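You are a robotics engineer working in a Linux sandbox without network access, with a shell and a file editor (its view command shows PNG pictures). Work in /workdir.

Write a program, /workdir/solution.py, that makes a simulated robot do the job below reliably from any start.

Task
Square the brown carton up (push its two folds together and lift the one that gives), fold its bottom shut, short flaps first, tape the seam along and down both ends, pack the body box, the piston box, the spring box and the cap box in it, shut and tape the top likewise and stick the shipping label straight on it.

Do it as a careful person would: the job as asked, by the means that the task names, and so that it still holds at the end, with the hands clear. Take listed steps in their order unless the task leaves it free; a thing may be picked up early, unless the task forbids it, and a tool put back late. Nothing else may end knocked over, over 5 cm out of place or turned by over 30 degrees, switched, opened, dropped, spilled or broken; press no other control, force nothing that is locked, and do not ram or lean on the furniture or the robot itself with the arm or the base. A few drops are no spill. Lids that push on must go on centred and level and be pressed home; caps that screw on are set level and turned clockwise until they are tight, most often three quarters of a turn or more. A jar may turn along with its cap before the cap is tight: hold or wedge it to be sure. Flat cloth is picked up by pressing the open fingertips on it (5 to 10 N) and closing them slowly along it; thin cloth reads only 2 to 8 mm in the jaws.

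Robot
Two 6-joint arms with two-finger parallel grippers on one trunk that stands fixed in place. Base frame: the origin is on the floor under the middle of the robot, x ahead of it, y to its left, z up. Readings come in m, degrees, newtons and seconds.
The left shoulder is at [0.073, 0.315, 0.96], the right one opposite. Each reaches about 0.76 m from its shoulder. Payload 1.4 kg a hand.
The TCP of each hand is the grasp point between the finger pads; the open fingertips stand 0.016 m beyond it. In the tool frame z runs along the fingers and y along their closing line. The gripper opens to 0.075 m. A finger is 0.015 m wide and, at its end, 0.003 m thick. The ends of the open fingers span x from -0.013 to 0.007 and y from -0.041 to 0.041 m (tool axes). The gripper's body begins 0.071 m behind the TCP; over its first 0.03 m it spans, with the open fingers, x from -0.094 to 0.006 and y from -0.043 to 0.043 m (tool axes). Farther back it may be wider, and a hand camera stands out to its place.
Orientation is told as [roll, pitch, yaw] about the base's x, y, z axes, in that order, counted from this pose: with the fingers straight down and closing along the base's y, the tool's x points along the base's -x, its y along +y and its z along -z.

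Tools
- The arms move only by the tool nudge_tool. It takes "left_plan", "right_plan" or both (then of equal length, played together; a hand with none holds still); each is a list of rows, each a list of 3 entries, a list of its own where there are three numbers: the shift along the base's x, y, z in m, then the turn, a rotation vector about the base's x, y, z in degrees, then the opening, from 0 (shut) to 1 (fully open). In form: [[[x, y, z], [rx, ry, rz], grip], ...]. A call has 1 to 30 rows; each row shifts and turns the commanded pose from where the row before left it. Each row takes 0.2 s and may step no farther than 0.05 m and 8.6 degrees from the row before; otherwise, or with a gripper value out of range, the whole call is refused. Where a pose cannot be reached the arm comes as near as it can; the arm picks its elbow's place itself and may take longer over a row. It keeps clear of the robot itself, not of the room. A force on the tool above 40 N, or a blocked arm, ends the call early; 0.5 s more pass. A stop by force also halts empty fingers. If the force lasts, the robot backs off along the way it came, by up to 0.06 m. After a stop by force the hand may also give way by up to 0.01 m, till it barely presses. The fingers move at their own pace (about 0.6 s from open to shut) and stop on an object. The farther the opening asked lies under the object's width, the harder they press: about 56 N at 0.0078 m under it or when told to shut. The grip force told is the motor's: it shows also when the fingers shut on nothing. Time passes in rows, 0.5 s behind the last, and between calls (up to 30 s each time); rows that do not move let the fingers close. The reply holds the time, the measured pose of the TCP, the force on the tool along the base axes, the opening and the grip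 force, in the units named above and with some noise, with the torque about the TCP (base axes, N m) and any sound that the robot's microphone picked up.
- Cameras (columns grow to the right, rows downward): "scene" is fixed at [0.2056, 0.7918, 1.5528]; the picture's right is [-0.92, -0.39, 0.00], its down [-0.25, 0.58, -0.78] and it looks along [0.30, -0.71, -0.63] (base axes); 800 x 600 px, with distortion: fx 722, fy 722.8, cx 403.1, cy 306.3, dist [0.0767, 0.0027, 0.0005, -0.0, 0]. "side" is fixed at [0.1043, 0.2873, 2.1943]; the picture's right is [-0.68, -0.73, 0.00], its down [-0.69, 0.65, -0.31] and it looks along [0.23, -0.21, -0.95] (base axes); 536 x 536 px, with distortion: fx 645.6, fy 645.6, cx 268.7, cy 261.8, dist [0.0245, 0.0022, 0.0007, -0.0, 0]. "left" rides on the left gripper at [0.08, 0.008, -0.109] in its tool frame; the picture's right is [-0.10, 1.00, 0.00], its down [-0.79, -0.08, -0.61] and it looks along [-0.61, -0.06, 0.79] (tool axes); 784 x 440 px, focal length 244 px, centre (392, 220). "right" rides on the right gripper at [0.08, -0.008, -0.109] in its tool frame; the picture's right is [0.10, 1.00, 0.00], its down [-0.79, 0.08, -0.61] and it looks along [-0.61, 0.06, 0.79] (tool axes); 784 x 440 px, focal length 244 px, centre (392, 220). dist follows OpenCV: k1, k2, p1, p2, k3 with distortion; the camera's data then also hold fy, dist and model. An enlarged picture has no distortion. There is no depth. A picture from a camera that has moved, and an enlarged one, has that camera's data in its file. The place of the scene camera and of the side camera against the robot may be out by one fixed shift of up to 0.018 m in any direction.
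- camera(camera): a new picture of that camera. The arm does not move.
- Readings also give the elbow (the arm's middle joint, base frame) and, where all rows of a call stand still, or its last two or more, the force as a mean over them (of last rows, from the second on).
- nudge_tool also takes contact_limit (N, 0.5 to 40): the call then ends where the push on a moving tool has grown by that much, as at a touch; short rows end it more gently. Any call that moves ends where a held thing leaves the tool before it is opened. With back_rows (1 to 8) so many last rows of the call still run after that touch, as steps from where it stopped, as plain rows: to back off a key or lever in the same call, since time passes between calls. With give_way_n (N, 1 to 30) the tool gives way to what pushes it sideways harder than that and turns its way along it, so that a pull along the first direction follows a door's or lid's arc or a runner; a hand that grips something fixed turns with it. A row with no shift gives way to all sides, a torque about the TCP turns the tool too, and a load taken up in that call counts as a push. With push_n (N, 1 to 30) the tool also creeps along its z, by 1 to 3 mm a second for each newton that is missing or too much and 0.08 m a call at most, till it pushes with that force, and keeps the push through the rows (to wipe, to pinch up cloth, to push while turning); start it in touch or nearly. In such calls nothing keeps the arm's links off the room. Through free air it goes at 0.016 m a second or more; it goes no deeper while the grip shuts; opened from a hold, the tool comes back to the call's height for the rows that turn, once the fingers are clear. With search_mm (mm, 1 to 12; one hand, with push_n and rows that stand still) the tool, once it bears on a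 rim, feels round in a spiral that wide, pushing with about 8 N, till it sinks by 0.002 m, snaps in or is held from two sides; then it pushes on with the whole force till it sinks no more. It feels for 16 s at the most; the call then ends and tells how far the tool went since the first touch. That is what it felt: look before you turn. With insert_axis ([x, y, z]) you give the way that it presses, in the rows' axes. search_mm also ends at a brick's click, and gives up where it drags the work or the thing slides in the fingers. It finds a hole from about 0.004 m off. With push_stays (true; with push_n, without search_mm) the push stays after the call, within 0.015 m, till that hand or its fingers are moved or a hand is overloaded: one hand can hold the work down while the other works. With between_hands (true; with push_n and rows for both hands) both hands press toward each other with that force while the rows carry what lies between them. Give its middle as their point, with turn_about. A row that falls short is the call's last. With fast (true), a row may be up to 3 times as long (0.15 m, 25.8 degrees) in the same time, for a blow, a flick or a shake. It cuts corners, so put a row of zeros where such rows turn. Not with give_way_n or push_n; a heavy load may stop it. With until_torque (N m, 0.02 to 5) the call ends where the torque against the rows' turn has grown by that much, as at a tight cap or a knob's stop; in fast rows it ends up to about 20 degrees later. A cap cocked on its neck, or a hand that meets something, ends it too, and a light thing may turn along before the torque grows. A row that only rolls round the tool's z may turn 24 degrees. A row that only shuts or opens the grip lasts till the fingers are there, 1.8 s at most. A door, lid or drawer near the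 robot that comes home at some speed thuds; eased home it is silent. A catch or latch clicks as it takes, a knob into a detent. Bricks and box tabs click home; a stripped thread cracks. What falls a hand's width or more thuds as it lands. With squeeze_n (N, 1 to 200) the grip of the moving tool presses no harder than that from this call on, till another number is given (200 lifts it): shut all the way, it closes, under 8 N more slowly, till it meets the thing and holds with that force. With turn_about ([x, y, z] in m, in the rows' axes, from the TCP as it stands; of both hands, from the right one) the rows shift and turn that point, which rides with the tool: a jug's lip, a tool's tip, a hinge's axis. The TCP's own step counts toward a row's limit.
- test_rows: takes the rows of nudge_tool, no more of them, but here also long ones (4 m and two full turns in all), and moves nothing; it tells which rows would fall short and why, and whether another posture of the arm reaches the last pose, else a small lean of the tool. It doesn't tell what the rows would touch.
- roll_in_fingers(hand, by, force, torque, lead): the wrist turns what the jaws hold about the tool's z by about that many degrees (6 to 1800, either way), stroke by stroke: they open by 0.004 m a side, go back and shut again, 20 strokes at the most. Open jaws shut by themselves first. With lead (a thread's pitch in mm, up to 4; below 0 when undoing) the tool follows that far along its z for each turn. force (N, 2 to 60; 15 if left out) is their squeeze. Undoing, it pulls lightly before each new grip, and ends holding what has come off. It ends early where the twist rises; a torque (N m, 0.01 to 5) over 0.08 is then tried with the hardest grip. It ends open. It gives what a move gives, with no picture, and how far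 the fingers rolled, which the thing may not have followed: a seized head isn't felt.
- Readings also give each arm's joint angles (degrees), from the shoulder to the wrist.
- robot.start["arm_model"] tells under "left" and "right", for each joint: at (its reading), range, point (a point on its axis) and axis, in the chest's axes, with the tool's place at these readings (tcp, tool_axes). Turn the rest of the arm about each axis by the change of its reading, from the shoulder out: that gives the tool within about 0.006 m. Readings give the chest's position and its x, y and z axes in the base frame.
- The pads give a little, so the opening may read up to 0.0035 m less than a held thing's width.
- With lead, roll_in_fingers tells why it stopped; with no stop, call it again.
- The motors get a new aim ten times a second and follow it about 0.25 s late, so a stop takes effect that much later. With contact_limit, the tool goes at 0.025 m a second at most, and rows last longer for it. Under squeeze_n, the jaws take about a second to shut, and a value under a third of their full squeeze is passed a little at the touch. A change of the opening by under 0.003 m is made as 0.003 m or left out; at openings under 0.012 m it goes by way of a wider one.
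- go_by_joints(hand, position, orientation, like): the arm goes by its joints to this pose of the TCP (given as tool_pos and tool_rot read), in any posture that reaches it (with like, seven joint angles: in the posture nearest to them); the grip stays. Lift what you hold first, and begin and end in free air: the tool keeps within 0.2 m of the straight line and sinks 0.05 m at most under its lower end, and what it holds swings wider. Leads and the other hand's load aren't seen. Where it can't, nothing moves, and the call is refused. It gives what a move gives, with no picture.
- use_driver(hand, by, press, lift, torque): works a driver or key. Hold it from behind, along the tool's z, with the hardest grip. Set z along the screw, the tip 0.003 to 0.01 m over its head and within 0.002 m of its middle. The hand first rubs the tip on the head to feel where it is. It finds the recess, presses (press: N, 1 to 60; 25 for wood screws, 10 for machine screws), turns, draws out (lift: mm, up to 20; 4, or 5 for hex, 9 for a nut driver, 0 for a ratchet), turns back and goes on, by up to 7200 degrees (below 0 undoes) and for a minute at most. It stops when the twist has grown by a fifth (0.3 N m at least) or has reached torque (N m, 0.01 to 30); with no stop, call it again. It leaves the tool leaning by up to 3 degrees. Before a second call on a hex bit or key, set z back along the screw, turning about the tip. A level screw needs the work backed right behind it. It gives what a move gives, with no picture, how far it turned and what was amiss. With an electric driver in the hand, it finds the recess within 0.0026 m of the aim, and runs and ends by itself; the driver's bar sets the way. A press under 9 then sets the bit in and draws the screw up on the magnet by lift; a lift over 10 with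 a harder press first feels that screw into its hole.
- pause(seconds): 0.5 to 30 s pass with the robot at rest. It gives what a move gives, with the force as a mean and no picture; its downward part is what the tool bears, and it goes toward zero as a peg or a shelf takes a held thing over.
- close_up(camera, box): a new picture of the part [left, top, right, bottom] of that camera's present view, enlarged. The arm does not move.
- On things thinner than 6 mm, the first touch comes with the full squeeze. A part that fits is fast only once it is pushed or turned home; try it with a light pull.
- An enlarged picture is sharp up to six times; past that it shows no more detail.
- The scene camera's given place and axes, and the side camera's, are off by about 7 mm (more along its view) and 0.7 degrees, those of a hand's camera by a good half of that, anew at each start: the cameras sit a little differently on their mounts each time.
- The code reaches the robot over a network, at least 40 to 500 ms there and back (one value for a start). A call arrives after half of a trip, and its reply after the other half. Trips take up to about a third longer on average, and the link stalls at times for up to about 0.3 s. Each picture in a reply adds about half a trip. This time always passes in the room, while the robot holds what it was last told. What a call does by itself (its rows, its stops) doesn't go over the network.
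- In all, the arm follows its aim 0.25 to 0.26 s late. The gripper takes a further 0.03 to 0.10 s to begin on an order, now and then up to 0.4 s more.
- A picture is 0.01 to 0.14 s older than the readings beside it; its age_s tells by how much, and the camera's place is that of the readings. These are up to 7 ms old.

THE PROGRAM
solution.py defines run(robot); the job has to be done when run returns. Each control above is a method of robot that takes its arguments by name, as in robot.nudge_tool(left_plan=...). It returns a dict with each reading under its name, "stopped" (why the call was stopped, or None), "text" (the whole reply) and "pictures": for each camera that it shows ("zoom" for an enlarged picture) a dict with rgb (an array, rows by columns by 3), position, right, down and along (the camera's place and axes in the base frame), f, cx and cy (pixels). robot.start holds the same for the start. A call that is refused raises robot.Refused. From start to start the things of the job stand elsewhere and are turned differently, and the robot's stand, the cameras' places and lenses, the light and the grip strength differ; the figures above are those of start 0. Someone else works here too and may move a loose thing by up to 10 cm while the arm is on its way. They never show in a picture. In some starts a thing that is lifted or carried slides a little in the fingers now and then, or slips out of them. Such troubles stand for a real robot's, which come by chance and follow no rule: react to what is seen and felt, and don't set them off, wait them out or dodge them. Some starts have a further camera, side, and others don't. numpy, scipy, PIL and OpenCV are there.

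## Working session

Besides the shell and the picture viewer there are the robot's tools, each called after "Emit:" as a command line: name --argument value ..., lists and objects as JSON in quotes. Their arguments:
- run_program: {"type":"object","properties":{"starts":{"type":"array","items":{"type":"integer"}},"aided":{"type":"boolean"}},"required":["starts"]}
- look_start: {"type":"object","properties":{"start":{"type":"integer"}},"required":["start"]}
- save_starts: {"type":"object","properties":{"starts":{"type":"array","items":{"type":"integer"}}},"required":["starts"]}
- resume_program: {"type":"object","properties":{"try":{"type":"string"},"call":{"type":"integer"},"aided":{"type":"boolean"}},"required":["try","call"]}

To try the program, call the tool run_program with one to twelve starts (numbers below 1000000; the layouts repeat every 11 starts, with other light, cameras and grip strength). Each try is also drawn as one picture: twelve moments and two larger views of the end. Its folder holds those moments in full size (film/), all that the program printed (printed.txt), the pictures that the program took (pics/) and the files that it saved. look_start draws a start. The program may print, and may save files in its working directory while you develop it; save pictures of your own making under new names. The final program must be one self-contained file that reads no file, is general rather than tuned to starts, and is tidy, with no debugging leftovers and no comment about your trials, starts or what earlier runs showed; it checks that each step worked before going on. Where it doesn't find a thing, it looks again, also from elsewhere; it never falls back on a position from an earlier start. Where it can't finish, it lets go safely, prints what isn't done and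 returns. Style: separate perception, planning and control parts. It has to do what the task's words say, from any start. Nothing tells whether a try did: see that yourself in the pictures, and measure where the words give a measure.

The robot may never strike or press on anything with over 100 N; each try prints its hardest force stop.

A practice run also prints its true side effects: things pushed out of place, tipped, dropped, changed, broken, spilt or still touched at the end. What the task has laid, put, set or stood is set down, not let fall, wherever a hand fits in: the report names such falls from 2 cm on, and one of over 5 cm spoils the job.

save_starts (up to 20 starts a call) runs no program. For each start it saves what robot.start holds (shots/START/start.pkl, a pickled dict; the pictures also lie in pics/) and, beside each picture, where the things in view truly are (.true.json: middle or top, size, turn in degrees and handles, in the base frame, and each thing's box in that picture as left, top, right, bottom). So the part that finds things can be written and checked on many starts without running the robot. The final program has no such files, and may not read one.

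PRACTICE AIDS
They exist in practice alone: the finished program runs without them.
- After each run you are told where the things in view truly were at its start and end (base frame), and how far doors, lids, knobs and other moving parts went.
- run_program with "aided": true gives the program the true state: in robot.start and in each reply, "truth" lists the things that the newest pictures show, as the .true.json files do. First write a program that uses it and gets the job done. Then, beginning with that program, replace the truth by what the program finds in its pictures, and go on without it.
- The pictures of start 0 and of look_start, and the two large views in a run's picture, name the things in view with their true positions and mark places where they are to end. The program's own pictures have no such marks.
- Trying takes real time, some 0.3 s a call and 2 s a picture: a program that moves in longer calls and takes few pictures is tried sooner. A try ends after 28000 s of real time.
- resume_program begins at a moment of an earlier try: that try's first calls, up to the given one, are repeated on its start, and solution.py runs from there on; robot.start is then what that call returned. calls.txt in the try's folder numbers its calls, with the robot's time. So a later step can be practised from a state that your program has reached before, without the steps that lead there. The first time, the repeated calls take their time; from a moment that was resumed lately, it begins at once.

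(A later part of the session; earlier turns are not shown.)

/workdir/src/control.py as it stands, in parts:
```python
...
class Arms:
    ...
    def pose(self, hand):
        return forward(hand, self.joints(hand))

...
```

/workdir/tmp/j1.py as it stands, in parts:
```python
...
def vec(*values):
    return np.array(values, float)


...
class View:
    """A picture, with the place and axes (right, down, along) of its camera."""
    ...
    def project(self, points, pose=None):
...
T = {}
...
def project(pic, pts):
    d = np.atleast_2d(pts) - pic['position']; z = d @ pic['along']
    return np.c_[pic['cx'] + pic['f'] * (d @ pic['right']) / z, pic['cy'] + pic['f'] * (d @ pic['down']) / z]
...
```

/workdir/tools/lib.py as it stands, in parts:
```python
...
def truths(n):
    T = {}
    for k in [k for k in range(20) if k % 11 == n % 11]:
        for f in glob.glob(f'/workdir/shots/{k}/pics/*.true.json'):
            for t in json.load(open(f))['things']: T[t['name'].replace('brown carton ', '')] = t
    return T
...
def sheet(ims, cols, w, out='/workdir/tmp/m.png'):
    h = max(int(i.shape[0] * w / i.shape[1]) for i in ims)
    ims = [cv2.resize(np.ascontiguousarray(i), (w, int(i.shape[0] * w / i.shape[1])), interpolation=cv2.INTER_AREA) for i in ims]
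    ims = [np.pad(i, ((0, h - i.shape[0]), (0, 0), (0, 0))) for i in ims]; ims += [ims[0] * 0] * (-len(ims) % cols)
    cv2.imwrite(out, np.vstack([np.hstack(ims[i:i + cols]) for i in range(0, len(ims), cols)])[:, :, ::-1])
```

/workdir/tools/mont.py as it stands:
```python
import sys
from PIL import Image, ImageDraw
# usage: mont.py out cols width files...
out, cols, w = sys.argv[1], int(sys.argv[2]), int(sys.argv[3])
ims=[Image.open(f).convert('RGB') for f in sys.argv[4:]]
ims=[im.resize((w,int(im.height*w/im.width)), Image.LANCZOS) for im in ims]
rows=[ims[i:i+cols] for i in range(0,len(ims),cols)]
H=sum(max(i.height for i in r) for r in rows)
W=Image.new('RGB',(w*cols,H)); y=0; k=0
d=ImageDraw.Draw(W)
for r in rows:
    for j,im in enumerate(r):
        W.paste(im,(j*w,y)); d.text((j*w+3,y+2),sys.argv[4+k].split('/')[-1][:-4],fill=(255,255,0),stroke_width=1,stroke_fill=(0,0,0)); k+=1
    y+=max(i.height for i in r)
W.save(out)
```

```bash
cd /workdir; cat src/space.py | sed -n 1,110p; cat tools/lib.py; cat tmp/cal2.py; ls shots/5 shots/5/pics; ls runs/021_start5 | head -30
```

```text
# ---------------------------------------------------------------------------
# Planning: room for the arms
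# ---------------------------------------------------------------------------

TABLE_Z = 0.74
FULL_OPENING = 0.075
FINGERTIP = vec(0, 0, 0.016)

# Spheres (x, y, z in the tool's axes, radius) that stand for one shut finger and for the rest of the hand.
FINGER_SPHERES = np.array([
    [0.0005, 0.001, 0.010, 0.006], [-0.005, 0.001, -0.002, 0.010], [-0.007, 0.003, -0.023, 0.013], [-0.027, 0.003, -0.025, 0.010],
    [-0.008, 0.011, -0.052, 0.015], [-0.040, 0.010, -0.046, 0.014], [-0.063, 0.012, -0.056, 0.013], [-0.084, 0.013, -0.063, 0.012]])
PALM_SPHERES = np.array([
    [-0.012, 0.026, -0.078, 0.020], [-0.012, -0.026, -0.078, 0.020], [-0.076, 0.026, -0.078, 0.020],
    [-0.076, -0.026, -0.078, 0.020], [-0.046, 0, -0.098, 0.042], [-0.044, 0, -0.135, 0.034],
    [0.010, 0, -0.123, 0.012], [0.048, 0, -0.123, 0.012], [0.087, 0, -0.121, 0.023]])
LINK_SHARES = np.array([(1 - s) * np.eye(4)[i] + s * np.eye(4)[i + 1]
                        for i, n in enumerate((5, 6, 2)) for s in np.linspace(0, 1, n + 1)[1:]])
LINKS = len(LINK_SHARES) + 1
FINGERS = slice(LINKS + len(PALM_SPHERES), LINKS + len(PALM_SPHERES) + 2 * len(FINGER_SPHERES))
KNUCKLES = FINGERS.start + np.flatnonzero(np.tile(FINGER_SPHERES[:, 2] < -0.02, 2))


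class Box:
    """A block in the room: its middle and axes, and its half sizes."""

    def __init__(self, frame, half):
        self.frame, self.half = frame, np.array(half, float)

    def moved(self, pose):
        return Box(pose * self.frame, self.half)

    def corners(self):
        return self.frame * (self.half * np.array([(x, y, z) for x in (-1, 1) for y in (-1, 1) for z in (-1, 1)]))


class Room:
    """A set of blocks to keep clear of."""

    def __init__(self, boxes, base=None):
        parts = [np.array(part) for part in zip(*[([box.frame.p], box.frame.R, [box.half]) for box in boxes])]
        if base is not None:
            parts = [np.concatenate(pair) for pair in zip(parts, (base.middles, base.axes, base.halves))]
        self.middles, self.axes, self.halves = parts

    def plus(self, boxes):
        return Room(boxes, self)

    def gap(self, spheres):
        """Least gap between the spheres and the blocks."""
        over = np.abs((spheres[:, :3] - self.middles) @ self.axes) - self.halves
        outside = np.sqrt((np.maximum(over, 0) ** 2).sum(axis=2)) + np.minimum(over.max(axis=2), 0)
        return (outside - spheres[:, 3]).min()


TABLE = Box(Pose((0.7, 0, TABLE_Z - 0.2)), (0.5, 1.2, 0.2))
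TRUNK = [Box(Pose((0, 0, 0.70)), (0.13, 0.44, 0.225)), Box(Pose((-0.02, 0, 1.4)), (0.07, 0.07, 0.5))]


def hand_spheres(opening=0.0, held=None):
    """The hand at this opening (m), with the spheres of what it holds, in the tool's axes."""
    finger = FINGER_SPHERES + (0, opening / 2, 0, 0)
    return np.vstack([PALM_SPHERES, finger, finger * (1, -1, 1, 1)] + ([] if held is None else [held]))


SHUT_HAND, OPEN_HAND = hand_spheres(), hand_spheres(FULL_OPENING)


def arm_spheres(hand, q, shape=SHUT_HAND):
    """Spheres (x, y, z, radius) that stand for the arm and its hand at these joint angles."""
    tool, points, axes = chain(hand, q)
    spheres = np.empty((LINKS + len(shape), 4))
    spheres[:LINKS - 1, :3], spheres[:LINKS, 3] = LINK_SHARES @ points[1:5], 0.044
    spheres[LINKS - 1, :3] = points[4] + 0.048 * SIDE[hand] * axes[4]
    spheres[LINKS:, :3], spheres[LINKS:, 3] = tool * shape[:, :3], shape[:, 3]
    return spheres


def clearance(a, b):
    """Least gap between two sets of spheres."""
    return (np.sqrt(((a[:, None, :3] - b[None, :, :3]) ** 2).sum(axis=2)) - a[:, None, 3] - b[None, :, 3]).min()


def ease(room, left=None, right=None, shapes=None, fingers=None, apart=0.035):
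    """How freely the arms stand at these poses: 1 is ample, 0 is just enough.

    The fingers, which are meant to touch the work, are only kept clear of the room `fingers`."""
    marks, arms = [], []
    for hand, pose in (('left', left), ('right', right)):
        if pose is not None:
            q, margin = inverse(hand, pose)
            spheres = arm_spheres(hand, q, (shapes or {}).get(hand, SHUT_HAND))
            marks += [(margin - 4) / 14, (room.gap(spheres[7:FINGERS.start]) - 0.005) / 0.025,
                      (room.gap(spheres[KNUCKLES]) + 0.001) / 0.008]
            if len(spheres) > FINGERS.stop and fingers is not None:
                marks.append((fingers.gap(spheres[FINGERS.stop:]) - 0.005) / 0.02)
            if fingers is not None:
                marks.append(fingers.gap(spheres[FINGERS]) / 0.015)
            spheres[FINGERS, 3] -= 0.008
            arms.append(spheres)
    if len(arms) == 2:
        marks.append((clearance(*arms) - apart) / 0.04)
    return blend(marks)


def blend(marks):
    """One mark for many: a little under the least of them."""
    marks = np.asarray(marks, float)
import pickle, json, glob, sys, os
exec(''.join(open('/workdir/src/%s.py' % n).read() for n in ('geom', 'space', 'vision', 'model') if os.path.exists('/workdir/src/%s.py' % n)))
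np.set_printoptions(precision=3, suppress=True, linewidth=170)
def loadshot(f):
    d = pickle.load(open(f[:-4] + '.pkl', 'rb')); d['pic']['rgb'] = cv2.imread(f)[:, :, ::-1]; return d
def truths(n):
    T = {}
    for k in [k for k in range(20) if k % 11 == n % 11]:
        for f in glob.glob(f'/workdir/shots/{k}/pics/*.true.json'):
            for t in json.load(open(f))['things']: T[t['name'].replace('brown carton ', '')] = t
    return T
def draw(view, parts, im=None, col=(255, 0, 255)):
    im = view.rgb.copy() if im is None else im
    for box, c in parts:
        if c:
            P = box.frame * rims(box, view.pose.p, 0.004)[0]
            for u, v in view.project(P[(P - view.pose.p) @ view.pose.R[:, 2] > 0.03]):
                if 0 <= u < im.shape[1] - 1 and 0 <= v < im.shape[0] - 1: im[int(v + .5), int(u + .5)] = col
    return im
def sheet(ims, cols, w, out='/workdir/tmp/m.png'):
    h = max(int(i.shape[0] * w / i.shape[1]) for i in ims)
    ims = [cv2.resize(np.ascontiguousarray(i), (w, int(i.shape[0] * w / i.shape[1])), interpolation=cv2.INTER_AREA) for i in ims]
    ims = [np.pad(i, ((0, h - i.shape[0]), (0, 0), (0, 0))) for i in ims]; ims += [ims[0] * 0] * (-len(ims) % cols)
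    cv2.imwrite(out, np.vstack([np.hstack(ims[i:i + cols]) for i in range(0, len(ims), cols)])[:, :, ::-1])
import io,contextlib
with contextlib.redirect_stdout(io.StringIO()): exec(open('/workdir/tmp/cal.py').read())
def grav(hand,q):
    tool,pts,axes=chain(hand,q)
    ms=[((pts[1]+pts[2])/2,1.5,2),((pts[2]+pts[3])/2,1.0,3),((pts[3]+pts[4])/2,0.45,4),(tool*vec(-0.044,0,-0.14),0.4,5),(tool*vec(-0.02,0,-0.09),0.7,6)]
    t=np.zeros(6)
    for c,m,n in ms:
        t[:n]+=(np.cross(c-pts[:n],-9.8*m*Z)*axes[:n]).sum(1)
    return t
keys=[k for k,v in out.items() if v[4]>40 and v[4]/v[5]>0.5]
groups=sorted({k[:2] for k in keys}); print(len(keys))
for k in keys:
    v=out[k]; mount=forward(k[1],v[0]).inv()*Pose(v[1],v[2]); out[k]=v+(mount,grav(k[1],v[0]))
print(out[keys[0]][8],out[keys[5]][8],out[keys[0]][8].R)
print(np.array([out[k][9] for k in keys[:20]]).round(2))
def cam(k,p,mode):
    v=out[k]; g=groups.index(k[:2]); a=p[18*g:18*g+18]; c=p[18*len(groups):]
    q=v[0]+a[:6]
    if mode>=1: q=q+c[:6]*v[9]
    if mode>=2: q=q+c[6:12]*np.tanh(v[9]/0.05)
    if mode>=3: q=q+a[12:18]*np.tanh(v[9]/0.05)
    return forward(k[1],q)*v[8]*Pose(a[6:9]*1e-3,from_rotvec(a[9:12]))
for mode in range(4):
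    def res(p): return np.concatenate([out[k][6].misses(out[k][7],cam(k,p,mode)) for k in keys])
    sp=np.r_[np.tile(np.r_[[2]*6,[2.5]*3,[0.4]*3,[0.3]*6],len(groups)),[0.3,.3,.3,2,2,2],[0.5]*6]
    p=np.zeros(len(sp))
    for s in (8,3,1): p=solve(res,p,sp,np.zeros(len(sp)),s,2)
    e=res(p); print('mode',mode,'median',np.median(abs(e)),'<1',(abs(e)<1).mean(),'<2',(abs(e)<2).mean(),p[-12:].round(2))
    D=[]
    for k in keys:
        v=out[k]; own=nudged(Pose(v[1],v[2]),v[3])*v[8].inv(); mod=cam(k,p,mode)*v[8].inv()
        D.append(np.r_[1000*(own.p-mod.p),rotvec(own.R@mod.R.T)])
    print('  tcp rms',np.sqrt((np.array(D)**2).mean(0)).round(2),'med',np.median(abs(np.array(D)),0).round(2))
    for g,G in enumerate(groups): print('  ',G,p[18*g:18*g+(18 if mode==3 else 12)].round(1))
shots/5:
pics
start.pkl

shots/5/pics:
000_left.json
000_left.png
000_left.true.json
000_right.json
000_right.png
000_right.true.json
000_scene.json
000_scene.png
000_scene.true.json
000_side.json
000_side.png
000_side.true.json
calls.txt
film
film.png
left00.pkl
left00.png
left01.pkl
left01.png
left02.pkl
left02.png
left03.pkl
left03.png
left04.pkl
left04.png
left05.pkl
left05.png
left06.pkl
left06.png
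left07.pkl
left07.png
left08.pkl
left08.png
left09.pkl
left09.png
left10.pkl
left10.png
left11.pkl
left11.png
left12.pkl
left12.png
left13.pkl
```

```bash
cd /workdir; cat tmp/cal.py; python3 tmp/cal2.py 2>&1 | tail -n 36 | cut -c1-170; python3 tools/mont.py tmp/m.png 4 400 $(for n in 0 1 2 3 4 6 7 8 9 10 11 12; do echo shots/$n/pics/000_scene.png; done)
```

```text
exec(open('/workdir/tools/lib.py').read())
out={}; ims=[]
for n in (5,3,16):
    T=truths(n); P=lambda k:Pose(T[k]['centre'],rot(Z,T[k]['yaw']))
    parts=[(Box(P(k),GOODS_HALF),c) for k,c in GOODS.items()]+[(b,'card') for b in carton_boxes(P('brown carton'),2,{}).values()]+[(Box(P('grey goods tray'),(0.095,0.125,0.005)),None)]
    for f in sorted(glob.glob(f'/workdir/runs/021_start{n}/[lr]*[0-9].png')):
        d=loadshot(f); hand=os.path.basename(f)[:-6]; v=View(d['pic']); P0=v.pose; r=d['state']
        q={h:inverse(h,Pose(r[h+'_tool_pos'],from_rpy(r[h+'_tool_rot'])))[0] for h in SIDE}
        sp=np.vstack([arm_spheres(h,q[h],OPEN_HAND) for h in SIDE])
        x=np.zeros(6)
        for reach in (30,22,15,10,6,4,3):
            m=Matches(v,parts,reach,sp)
            if len(m.index)<10: break
            x=solve(lambda p:m.misses(parts,nudged(P0,p)),x,vec(.012,.012,.012,4,4,4),np.zeros(6),reach/3)
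            v.pose=nudged(P0,x)
        e=m.misses(parts); ok=(abs(e)<1).sum()
        tool=forward(hand,q[hand]); true=v.pose*P0.inv()*tool
        out[n,hand,f[-6:-4]]=(q[hand],P0.p,P0.R,x,ok,m.expected,m,parts)
        if n==5: print(n,hand[0],q[hand].round(),ok,m.expected,(1000*x[:3]).round(),x[3:].round(1),'tcp',(1000*(true.p-tool.p)).round(),'tool rot',(x[3:]@tool.R).round(1))
        if f[-6:-4] in('02','11'): ims.append(draw(v,parts))
sheet(ims[:4],2,784)
print([(k,round(np.mean([v[4]/max(v[5],1) for kk,v in out.items() if kk[:2]==k]),2)) for k in {kk[:2] for kk in out}])
 [ 0.    4.32  5.27  1.48 -0.04 -0.15]
 [ 0.    1.37  6.32  1.48  0.03 -0.14]
 [ 0.    6.34  3.54  0.3   0.51 -0.14]
 [ 0.    4.22  4.96  1.17 -0.03  0.1 ]]
mode 0 median 1.012968327331097 <1 0.4949707482294981 <2 0.7766088473776044 [0. 0. 0. 0. 0. 0. 0. 0. 0. 0. 0. 0.]
  tcp rms [2.07 3.02 3.69 0.39 0.5  0.34] med [1.18 1.75 2.61 0.31 0.36 0.24]
   (3, 'left') [ 0.5 -0.3  0.4  0.4  1.2  1.  -5.3  1.9 -5.6 -0.4  0.   0.4]
   (3, 'right') [ 0.3 -0.6  0.8 -2.3 -1.2 -1.8  3.2  0.6 -5.8 -0.2 -0.  -0.4]
   (5, 'left') [ 0.   0.  -0.4  1.  -0.3  0.3  2.6 -2.8  4.  -0.3  0.3 -0. ]
   (5, 'right') [ 0.4  0.2 -0.  -0.9  0.6 -1.8  0.6  5.8 -5.6 -0.2 -0.3 -0.4]
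   (16, 'left') [ 0.   0.  -0.3  0.9 -0.3  0.8  1.3  3.4 -3.6 -0.4  0.5  0.3]
   (16, 'right') [ 0.4  0.3 -0.  -0.9  0.7 -1.6  0.6 -1.8 -4.9  0.1 -0.  -0.1]
mode 1 median 0.9399685381080427 <1 0.5217592117417633 <2 0.7988812480755414 [ 0.    0.03  0.13  0.24 -0.18  2.11  0.    0.    0.    0.    0.    0.  ]
  tcp rms [1.95 3.09 3.23 0.41 0.42 0.3 ] med [1.24 1.69 2.25 0.31 0.3  0.23]
   (3, 'left') [ 0.5 -0.4 -0.3  0.5  1.3  1.1 -4.9  0.6 -5.1 -0.5 -0.1  0.2]
   (3, 'right') [ 0.3 -1.2  0.4 -2.6 -1.1 -1.9  3.1  0.  -4.3 -0.1  0.  -0.3]
   (5, 'left') [ 0.1 -0.2 -1.2  1.  -0.2  0.3  3.  -3.8  4.5 -0.3  0.2 -0.1]
   (5, 'right') [ 0.5 -0.1 -0.7 -1.   0.7 -1.9  0.6  4.2 -5.4 -0.4 -0.3 -0.4]
   (16, 'left') [ 0.1 -0.2 -0.9  0.8 -0.1  0.8  1.7  2.3 -3.2 -0.4  0.4  0.2]
   (16, 'right') [ 0.5 -0.1 -0.6 -1.1  0.8 -1.7  0.3 -3.2 -4.7  0.  -0.  -0.1]
mode 2 median 0.8900904332278182 <1 0.5464436005337165 <2 0.812686030996613 [ 0.    0.03  0.12  0.11 -0.12  1.54  0.   -0.1  -0.13  0.32 -0.01  0.01]
  tcp rms [1.93 2.94 3.13 0.39 0.42 0.32] med [1.05 1.55 2.12 0.29 0.3  0.23]
   (3, 'left') [ 0.5 -0.3 -0.2  0.4  1.3  1.1 -5.1  0.6 -4.9 -0.6 -0.2  0.2]
   (3, 'right') [ 0.3 -1.   0.6 -2.8 -1.1 -1.9  3.1  0.6 -4.7 -0.1  0.  -0.3]
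   (5, 'left') [ 0.1 -0.1 -0.9  0.9 -0.2  0.3  3.4 -3.7  4.8 -0.3  0.1 -0.2]
   (5, 'right') [ 0.4  0.  -0.4 -1.3  0.7 -1.9  0.7  5.  -5.7 -0.3 -0.3 -0.4]
   (16, 'left') [ 0.1 -0.1 -0.7  0.7 -0.1  0.8  2.1  2.4 -2.9 -0.5  0.4  0.1]
   (16, 'right') [ 0.5  0.  -0.4 -1.4  0.7 -1.6  0.4 -2.5 -4.9  0.1 -0.  -0.1]
mode 3 median 0.8843333514628159 <1 0.5511649389305142 <2 0.8190495740531664 [ 0.    0.03  0.11  0.12 -0.18  1.21  0.   -0.11 -0.09  0.24  0.02  0.04]
  tcp rms [1.91 3.   3.12 0.39 0.43 0.32] med [0.99 1.55 2.01 0.27 0.3  0.21]
   (3, 'left') [ 0.5 -0.2 -0.2  0.4  1.3  1.1 -5.   0.8 -5.1 -0.6 -0.2  0.2  0.  -0.  -0.   0.  -0.1  0. ]
   (3, 'right') [ 0.1 -1.4  1.  -2.6 -1.4 -1.9  3.2 -0.5 -3.3 -0.1  0.1 -0.3  0.  -0.   0.  -0.1  0.2 -0. ]
   (5, 'left') [ 0.1  0.2 -1.   0.9 -0.2  0.3  3.3 -3.6  4.4 -0.4  0.  -0.2  0.   0.  -0.   0.1 -0.1  0.1]
   (5, 'right') [ 0.4 -0.2 -0.2 -1.2  0.7 -1.9  0.5  4.7 -5.1 -0.3 -0.3 -0.3  0.  -0.  -0.  -0.   0.1 -0. ]
   (16, 'left') [ 0.1  0.  -0.8  0.7 -0.1  0.8  2.2  2.4 -3.1 -0.5  0.3  0.   0.   0.  -0.   0.1 -0.1  0.1]
   (16, 'right') [ 0.5 -0.1 -0.2 -1.4  0.7 -1.6  0.4 -2.2 -4.6  0.1 -0.  -0.1  0.  -0.  -0.  -0.  -0.  -0.1]
```

View /workdir/tmp/m.png

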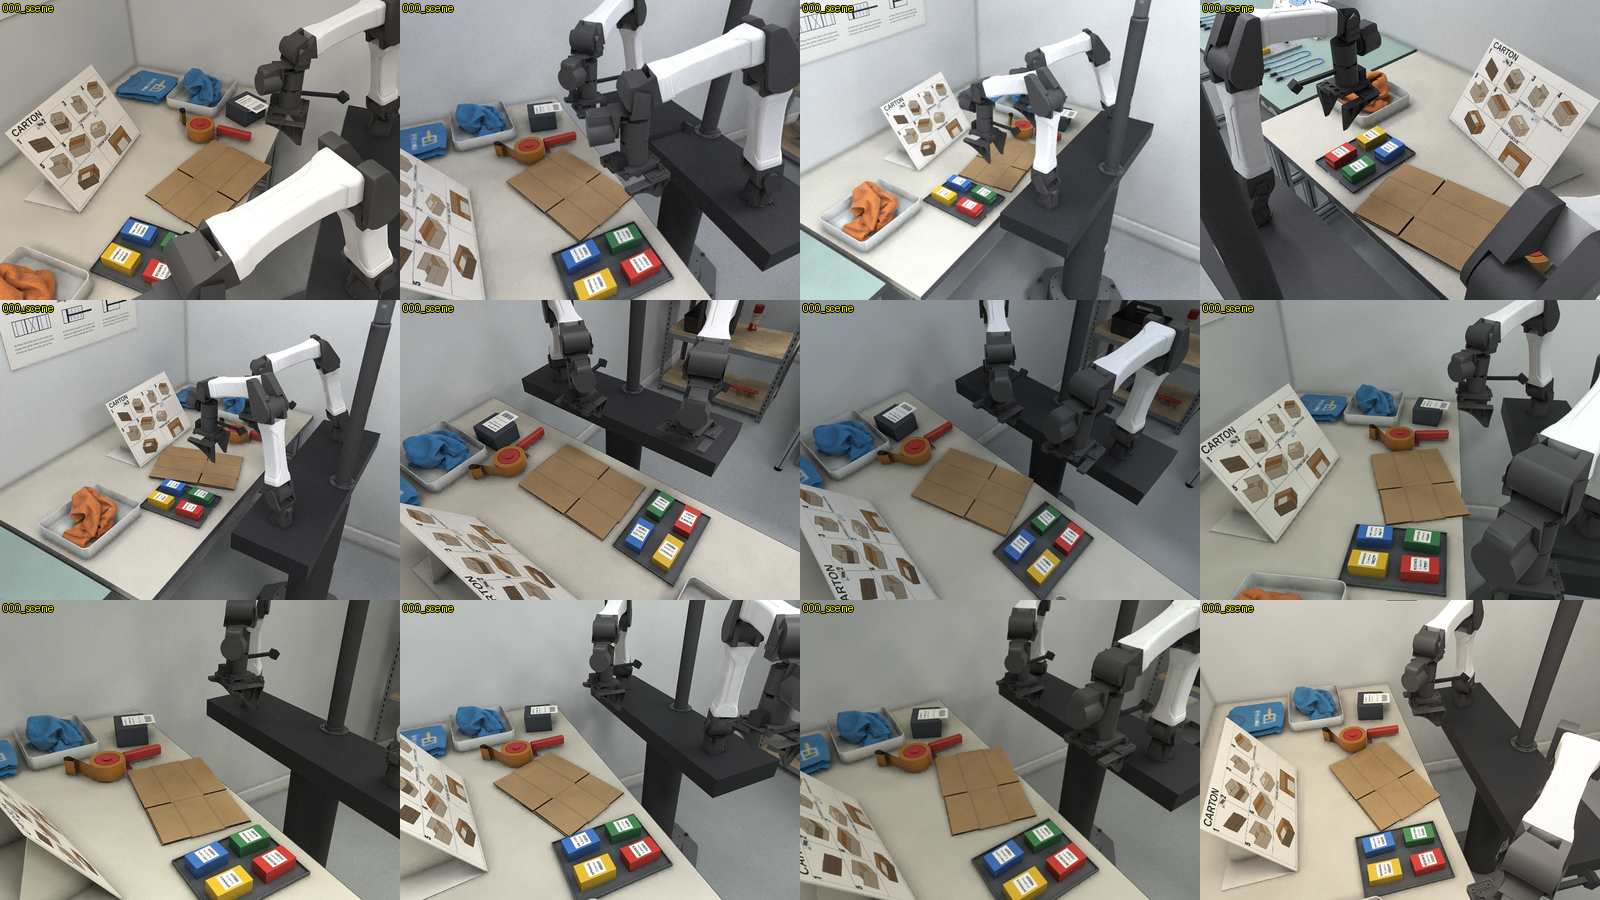

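```bash
cd /workdir; python3 tools/mont.py tmp/m.png 6 268 $(for n in 0 1 2 3 4 6 7 8 9 10 11 12; do echo shots/$n/pics/000_side.png; done); python3 tools/mont.py tmp/m2.png 3 523 runs/021_start5/left02.png runs/021_start5/left11.png runs/021_start3/left05.png runs/021_start5/right02.png runs/021_start16/right11.png shots/7/pics/000_right.png; python3 - <<'E'
import json,glob
for n in range(20):
    o=[]
    for c in ('scene','side'):
        j=json.load(open(f'/workdir/shots/{n}/pics/000_{c}.json')); o.append((c,[round(x,2) for x in j['position']],round(j['f']),j.get('size') or (j.get('width'),j.get('height'))))
    print(n,o)
print(j.keys())
E
```

```text
0 [('scene', [0.21, 0.79, 1.55], 722, (None, None)), ('side', [0.1, 0.29, 2.19], 646, (None, None))]
1 [('scene', [0.67, 0.64, 1.42], 594, (None, None)), ('side', [0.26, -0.13, 1.84], 440, (None, None))]
2 [('scene', [-0.38, 1.25, 1.74], 804, (None, None)), ('side', [0.19, -0.25, 1.81], 429, (None, None))]
3 [('scene', [-0.11, -0.4, 1.56], 804, (None, None)), ('side', [0.13, 0.07, 1.84], 393, (None, None))]
4 [('scene', [-0.25, 1.23, 1.71], 804, (None, None)), ('side', [0.62, -0.07, 1.82], 438, (None, None))]
5 [('scene', [0.36, 1.14, 1.77], 804, (None, None)), ('side', [0.21, -0.0, 1.87], 414, (None, None))]
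6 [('scene', [0.88, 0.55, 1.53], 597, (None, None)), ('side', [0.27, 0.4, 1.77], 418, (None, None))]
7 [('scene', [0.84, 0.49, 1.6], 596, (None, None)), ('side', [0.27, 0.05, 1.86], 398, (None, None))]
8 [('scene', [0.42, 0.93, 1.43], 702, (None, None)), ('side', [0.21, 0.15, 1.89], 378, (None, None))]
9 [('scene', [0.93, 0.78, 1.41], 804, (None, None)), ('side', [-0.15, 0.76, 1.1], 717, (None, None))]
10 [('scene', [0.74, 0.92, 1.39], 621, (None, None)), ('side', [0.33, 0.05, 1.9], 355, (None, None))]
11 [('scene', [0.88, 0.7, 1.41], 629, (None, None)), ('side', [0.34, -0.06, 1.82], 427, (None, None))]
12 [('scene', [0.57, 0.75, 1.61], 658, (None, None)), ('side', [0.09, 0.37, 2.19], 657, (None, None))]
13 [('scene', [-0.34, 1.26, 1.77], 804, (None, None)), ('side', [0.25, -0.01, 1.85], 548, (None, None))]
14 [('scene', [0.82, 0.54, 1.69], 552, (None, None)), ('side', [0.11, 0.09, 1.83], 398, (None, None))]
15 [('scene', [0.96, 0.39, 1.53], 612, (None, None)), ('side', [0.28, -0.34, 1.77], 443, (None, None))]
16 [('scene', [0.28, 0.72, 1.68], 589, (None, None)), ('side', [0.2, -0.08, 1.86], 446, (None, None))]
17 [('scene', [0.22, -0.46, 1.68], 588, (None, None)), ('side', [0.25, 0.2, 1.82], 458, (None, None))]
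18 [('scene', [0.6, 0.63, 1.56], 564, (None, None)), ('side', [0.17, 0.38, 2.12], 587, (None, None))]
19 [('scene', [0.46, 0.77, 1.47], 574, (None, None)), ('side', [0.73, -0.14, 1.85], 454, (None, None))]
dict_keys(['position', 'right', 'down', 'along', 'f', 'cx', 'cy', 'fy', 'dist', 'model', 'age_s'])
```

View /workdir/tmp/m.png

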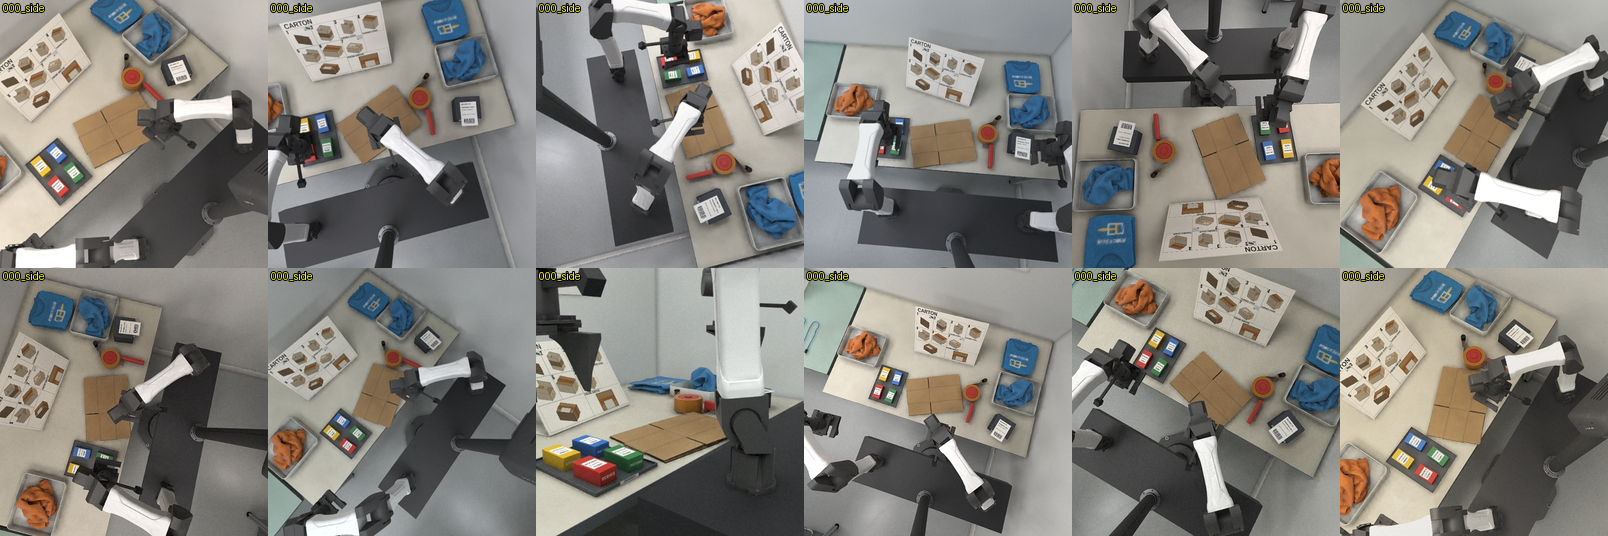

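View /workdir/tmp/m2.png

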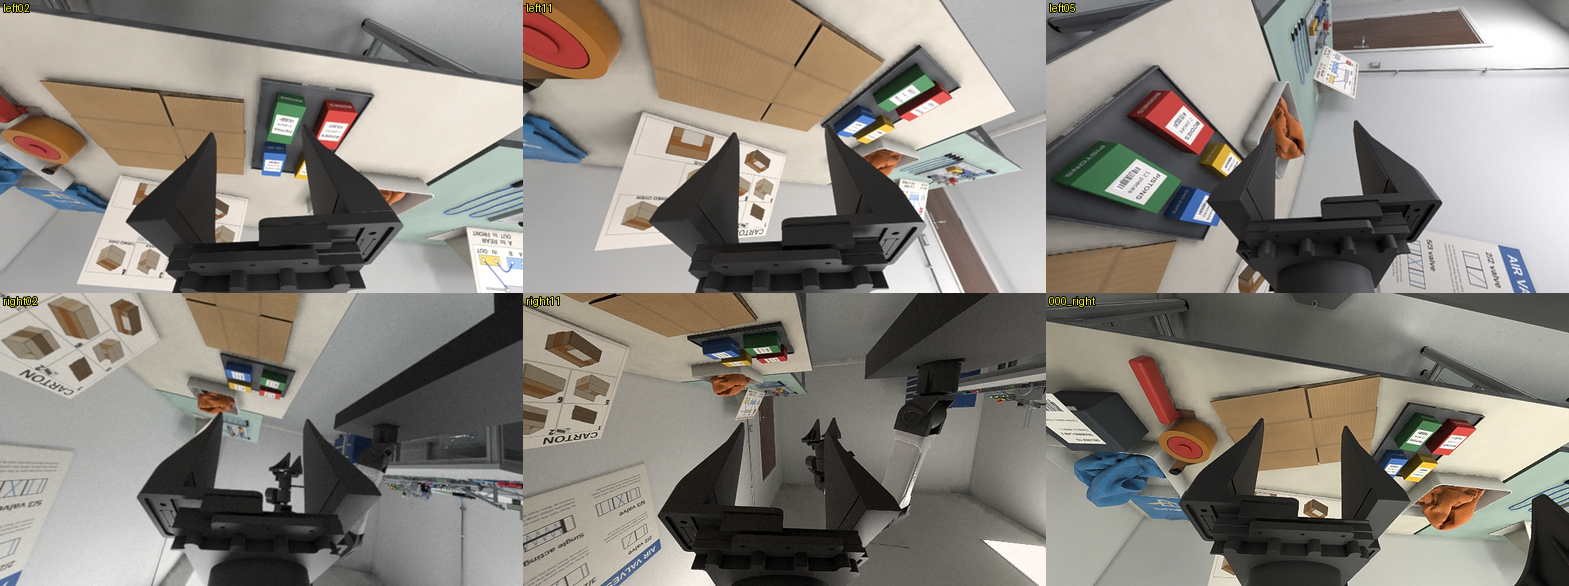

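```bash
cd /workdir; python3 - <<'E'
exec(open('tools/lib.py').read())
ims=[]
for n,cam,name in ((7,'right','red tape gun'),(5,'right','red tape gun'),(10,'scene','red tape gun'),(7,'right','shipping label'),(10,'scene','shipping label'),(6,'scene','shipping label'),(4,'side','shipping label'),(10,'scene','body box')):
    S=pickle.load(open(f'shots/{n}/start.pkl','rb')); v=View(S['pictures'][cam]); T=truths(n)
    c=np.array(T[name]['centre']) if name in T else vec(0.467,-0.293,0.769); u,w=v.project(c)[0]; s=int((0.17 if 'gun' in name else 0.1)*v.focus[0]/((c-v.pose.p)@v.pose.R[:,2]))
    ims.append(cv2.resize(cv2.getRectSubPix(v.rgb,(2*s,2*s),(float(u),float(w))),(400,400),interpolation=cv2.INTER_CUBIC))
sheet(ims,4,400)
print(json.load(open('shots/5/pics/000_side.true.json'))['things'][:0]); print({k:{a:b for a,b in t.items() if a not in('name','box')} for k,t in truths(5).items() if k in('red tape gun','label feeder','shipping label','grey goods tray','body box')})
E
ls runs/066_start5/pics | head; ls runs/066_start5/pics | wc -l; du -sh runs; df -h . | tail -1
```

```text
[]
{'body box': {'centre': [0.437, 0.437, 0.762], 'size': [0.048, 0.088, 0.034], 'yaw': -88.0, 'tilt': 0, 'foot_top_z': [0.745, 0.779]}, 'shipping label': {'centre': [0.433, -0.351, 0.815], 'size': [0.076, 0.114, 0.0], 'yaw': -106.0, 'tilt': 0, 'foot_top_z': [0.814, 0.816]}, 'red tape gun': {'centre': [0.538, -0.175, 0.769], 'size': [0.307, 0.125, 0.058], 'yaw': -2.0, 'tilt': 0, 'foot_top_z': [0.74, 0.798], 'handles': [[0.444, -0.19, 0.769]]}, 'grey goods tray': {'centre': [0.498, 0.393, 0.745], 'size': [0.19, 0.25, 0.011], 'yaw': -90.0, 'tilt': 0, 'foot_top_z': [0.74, 0.751]}}
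499_side.json
499_side.png
513_side.json
513_side.png
515_side.json
515_side.png
517_side.json
517_side.png
519_side.json
519_side.png
72
1.1G	runs
/dev/vda        252G  3.5G   78G   5% /
```

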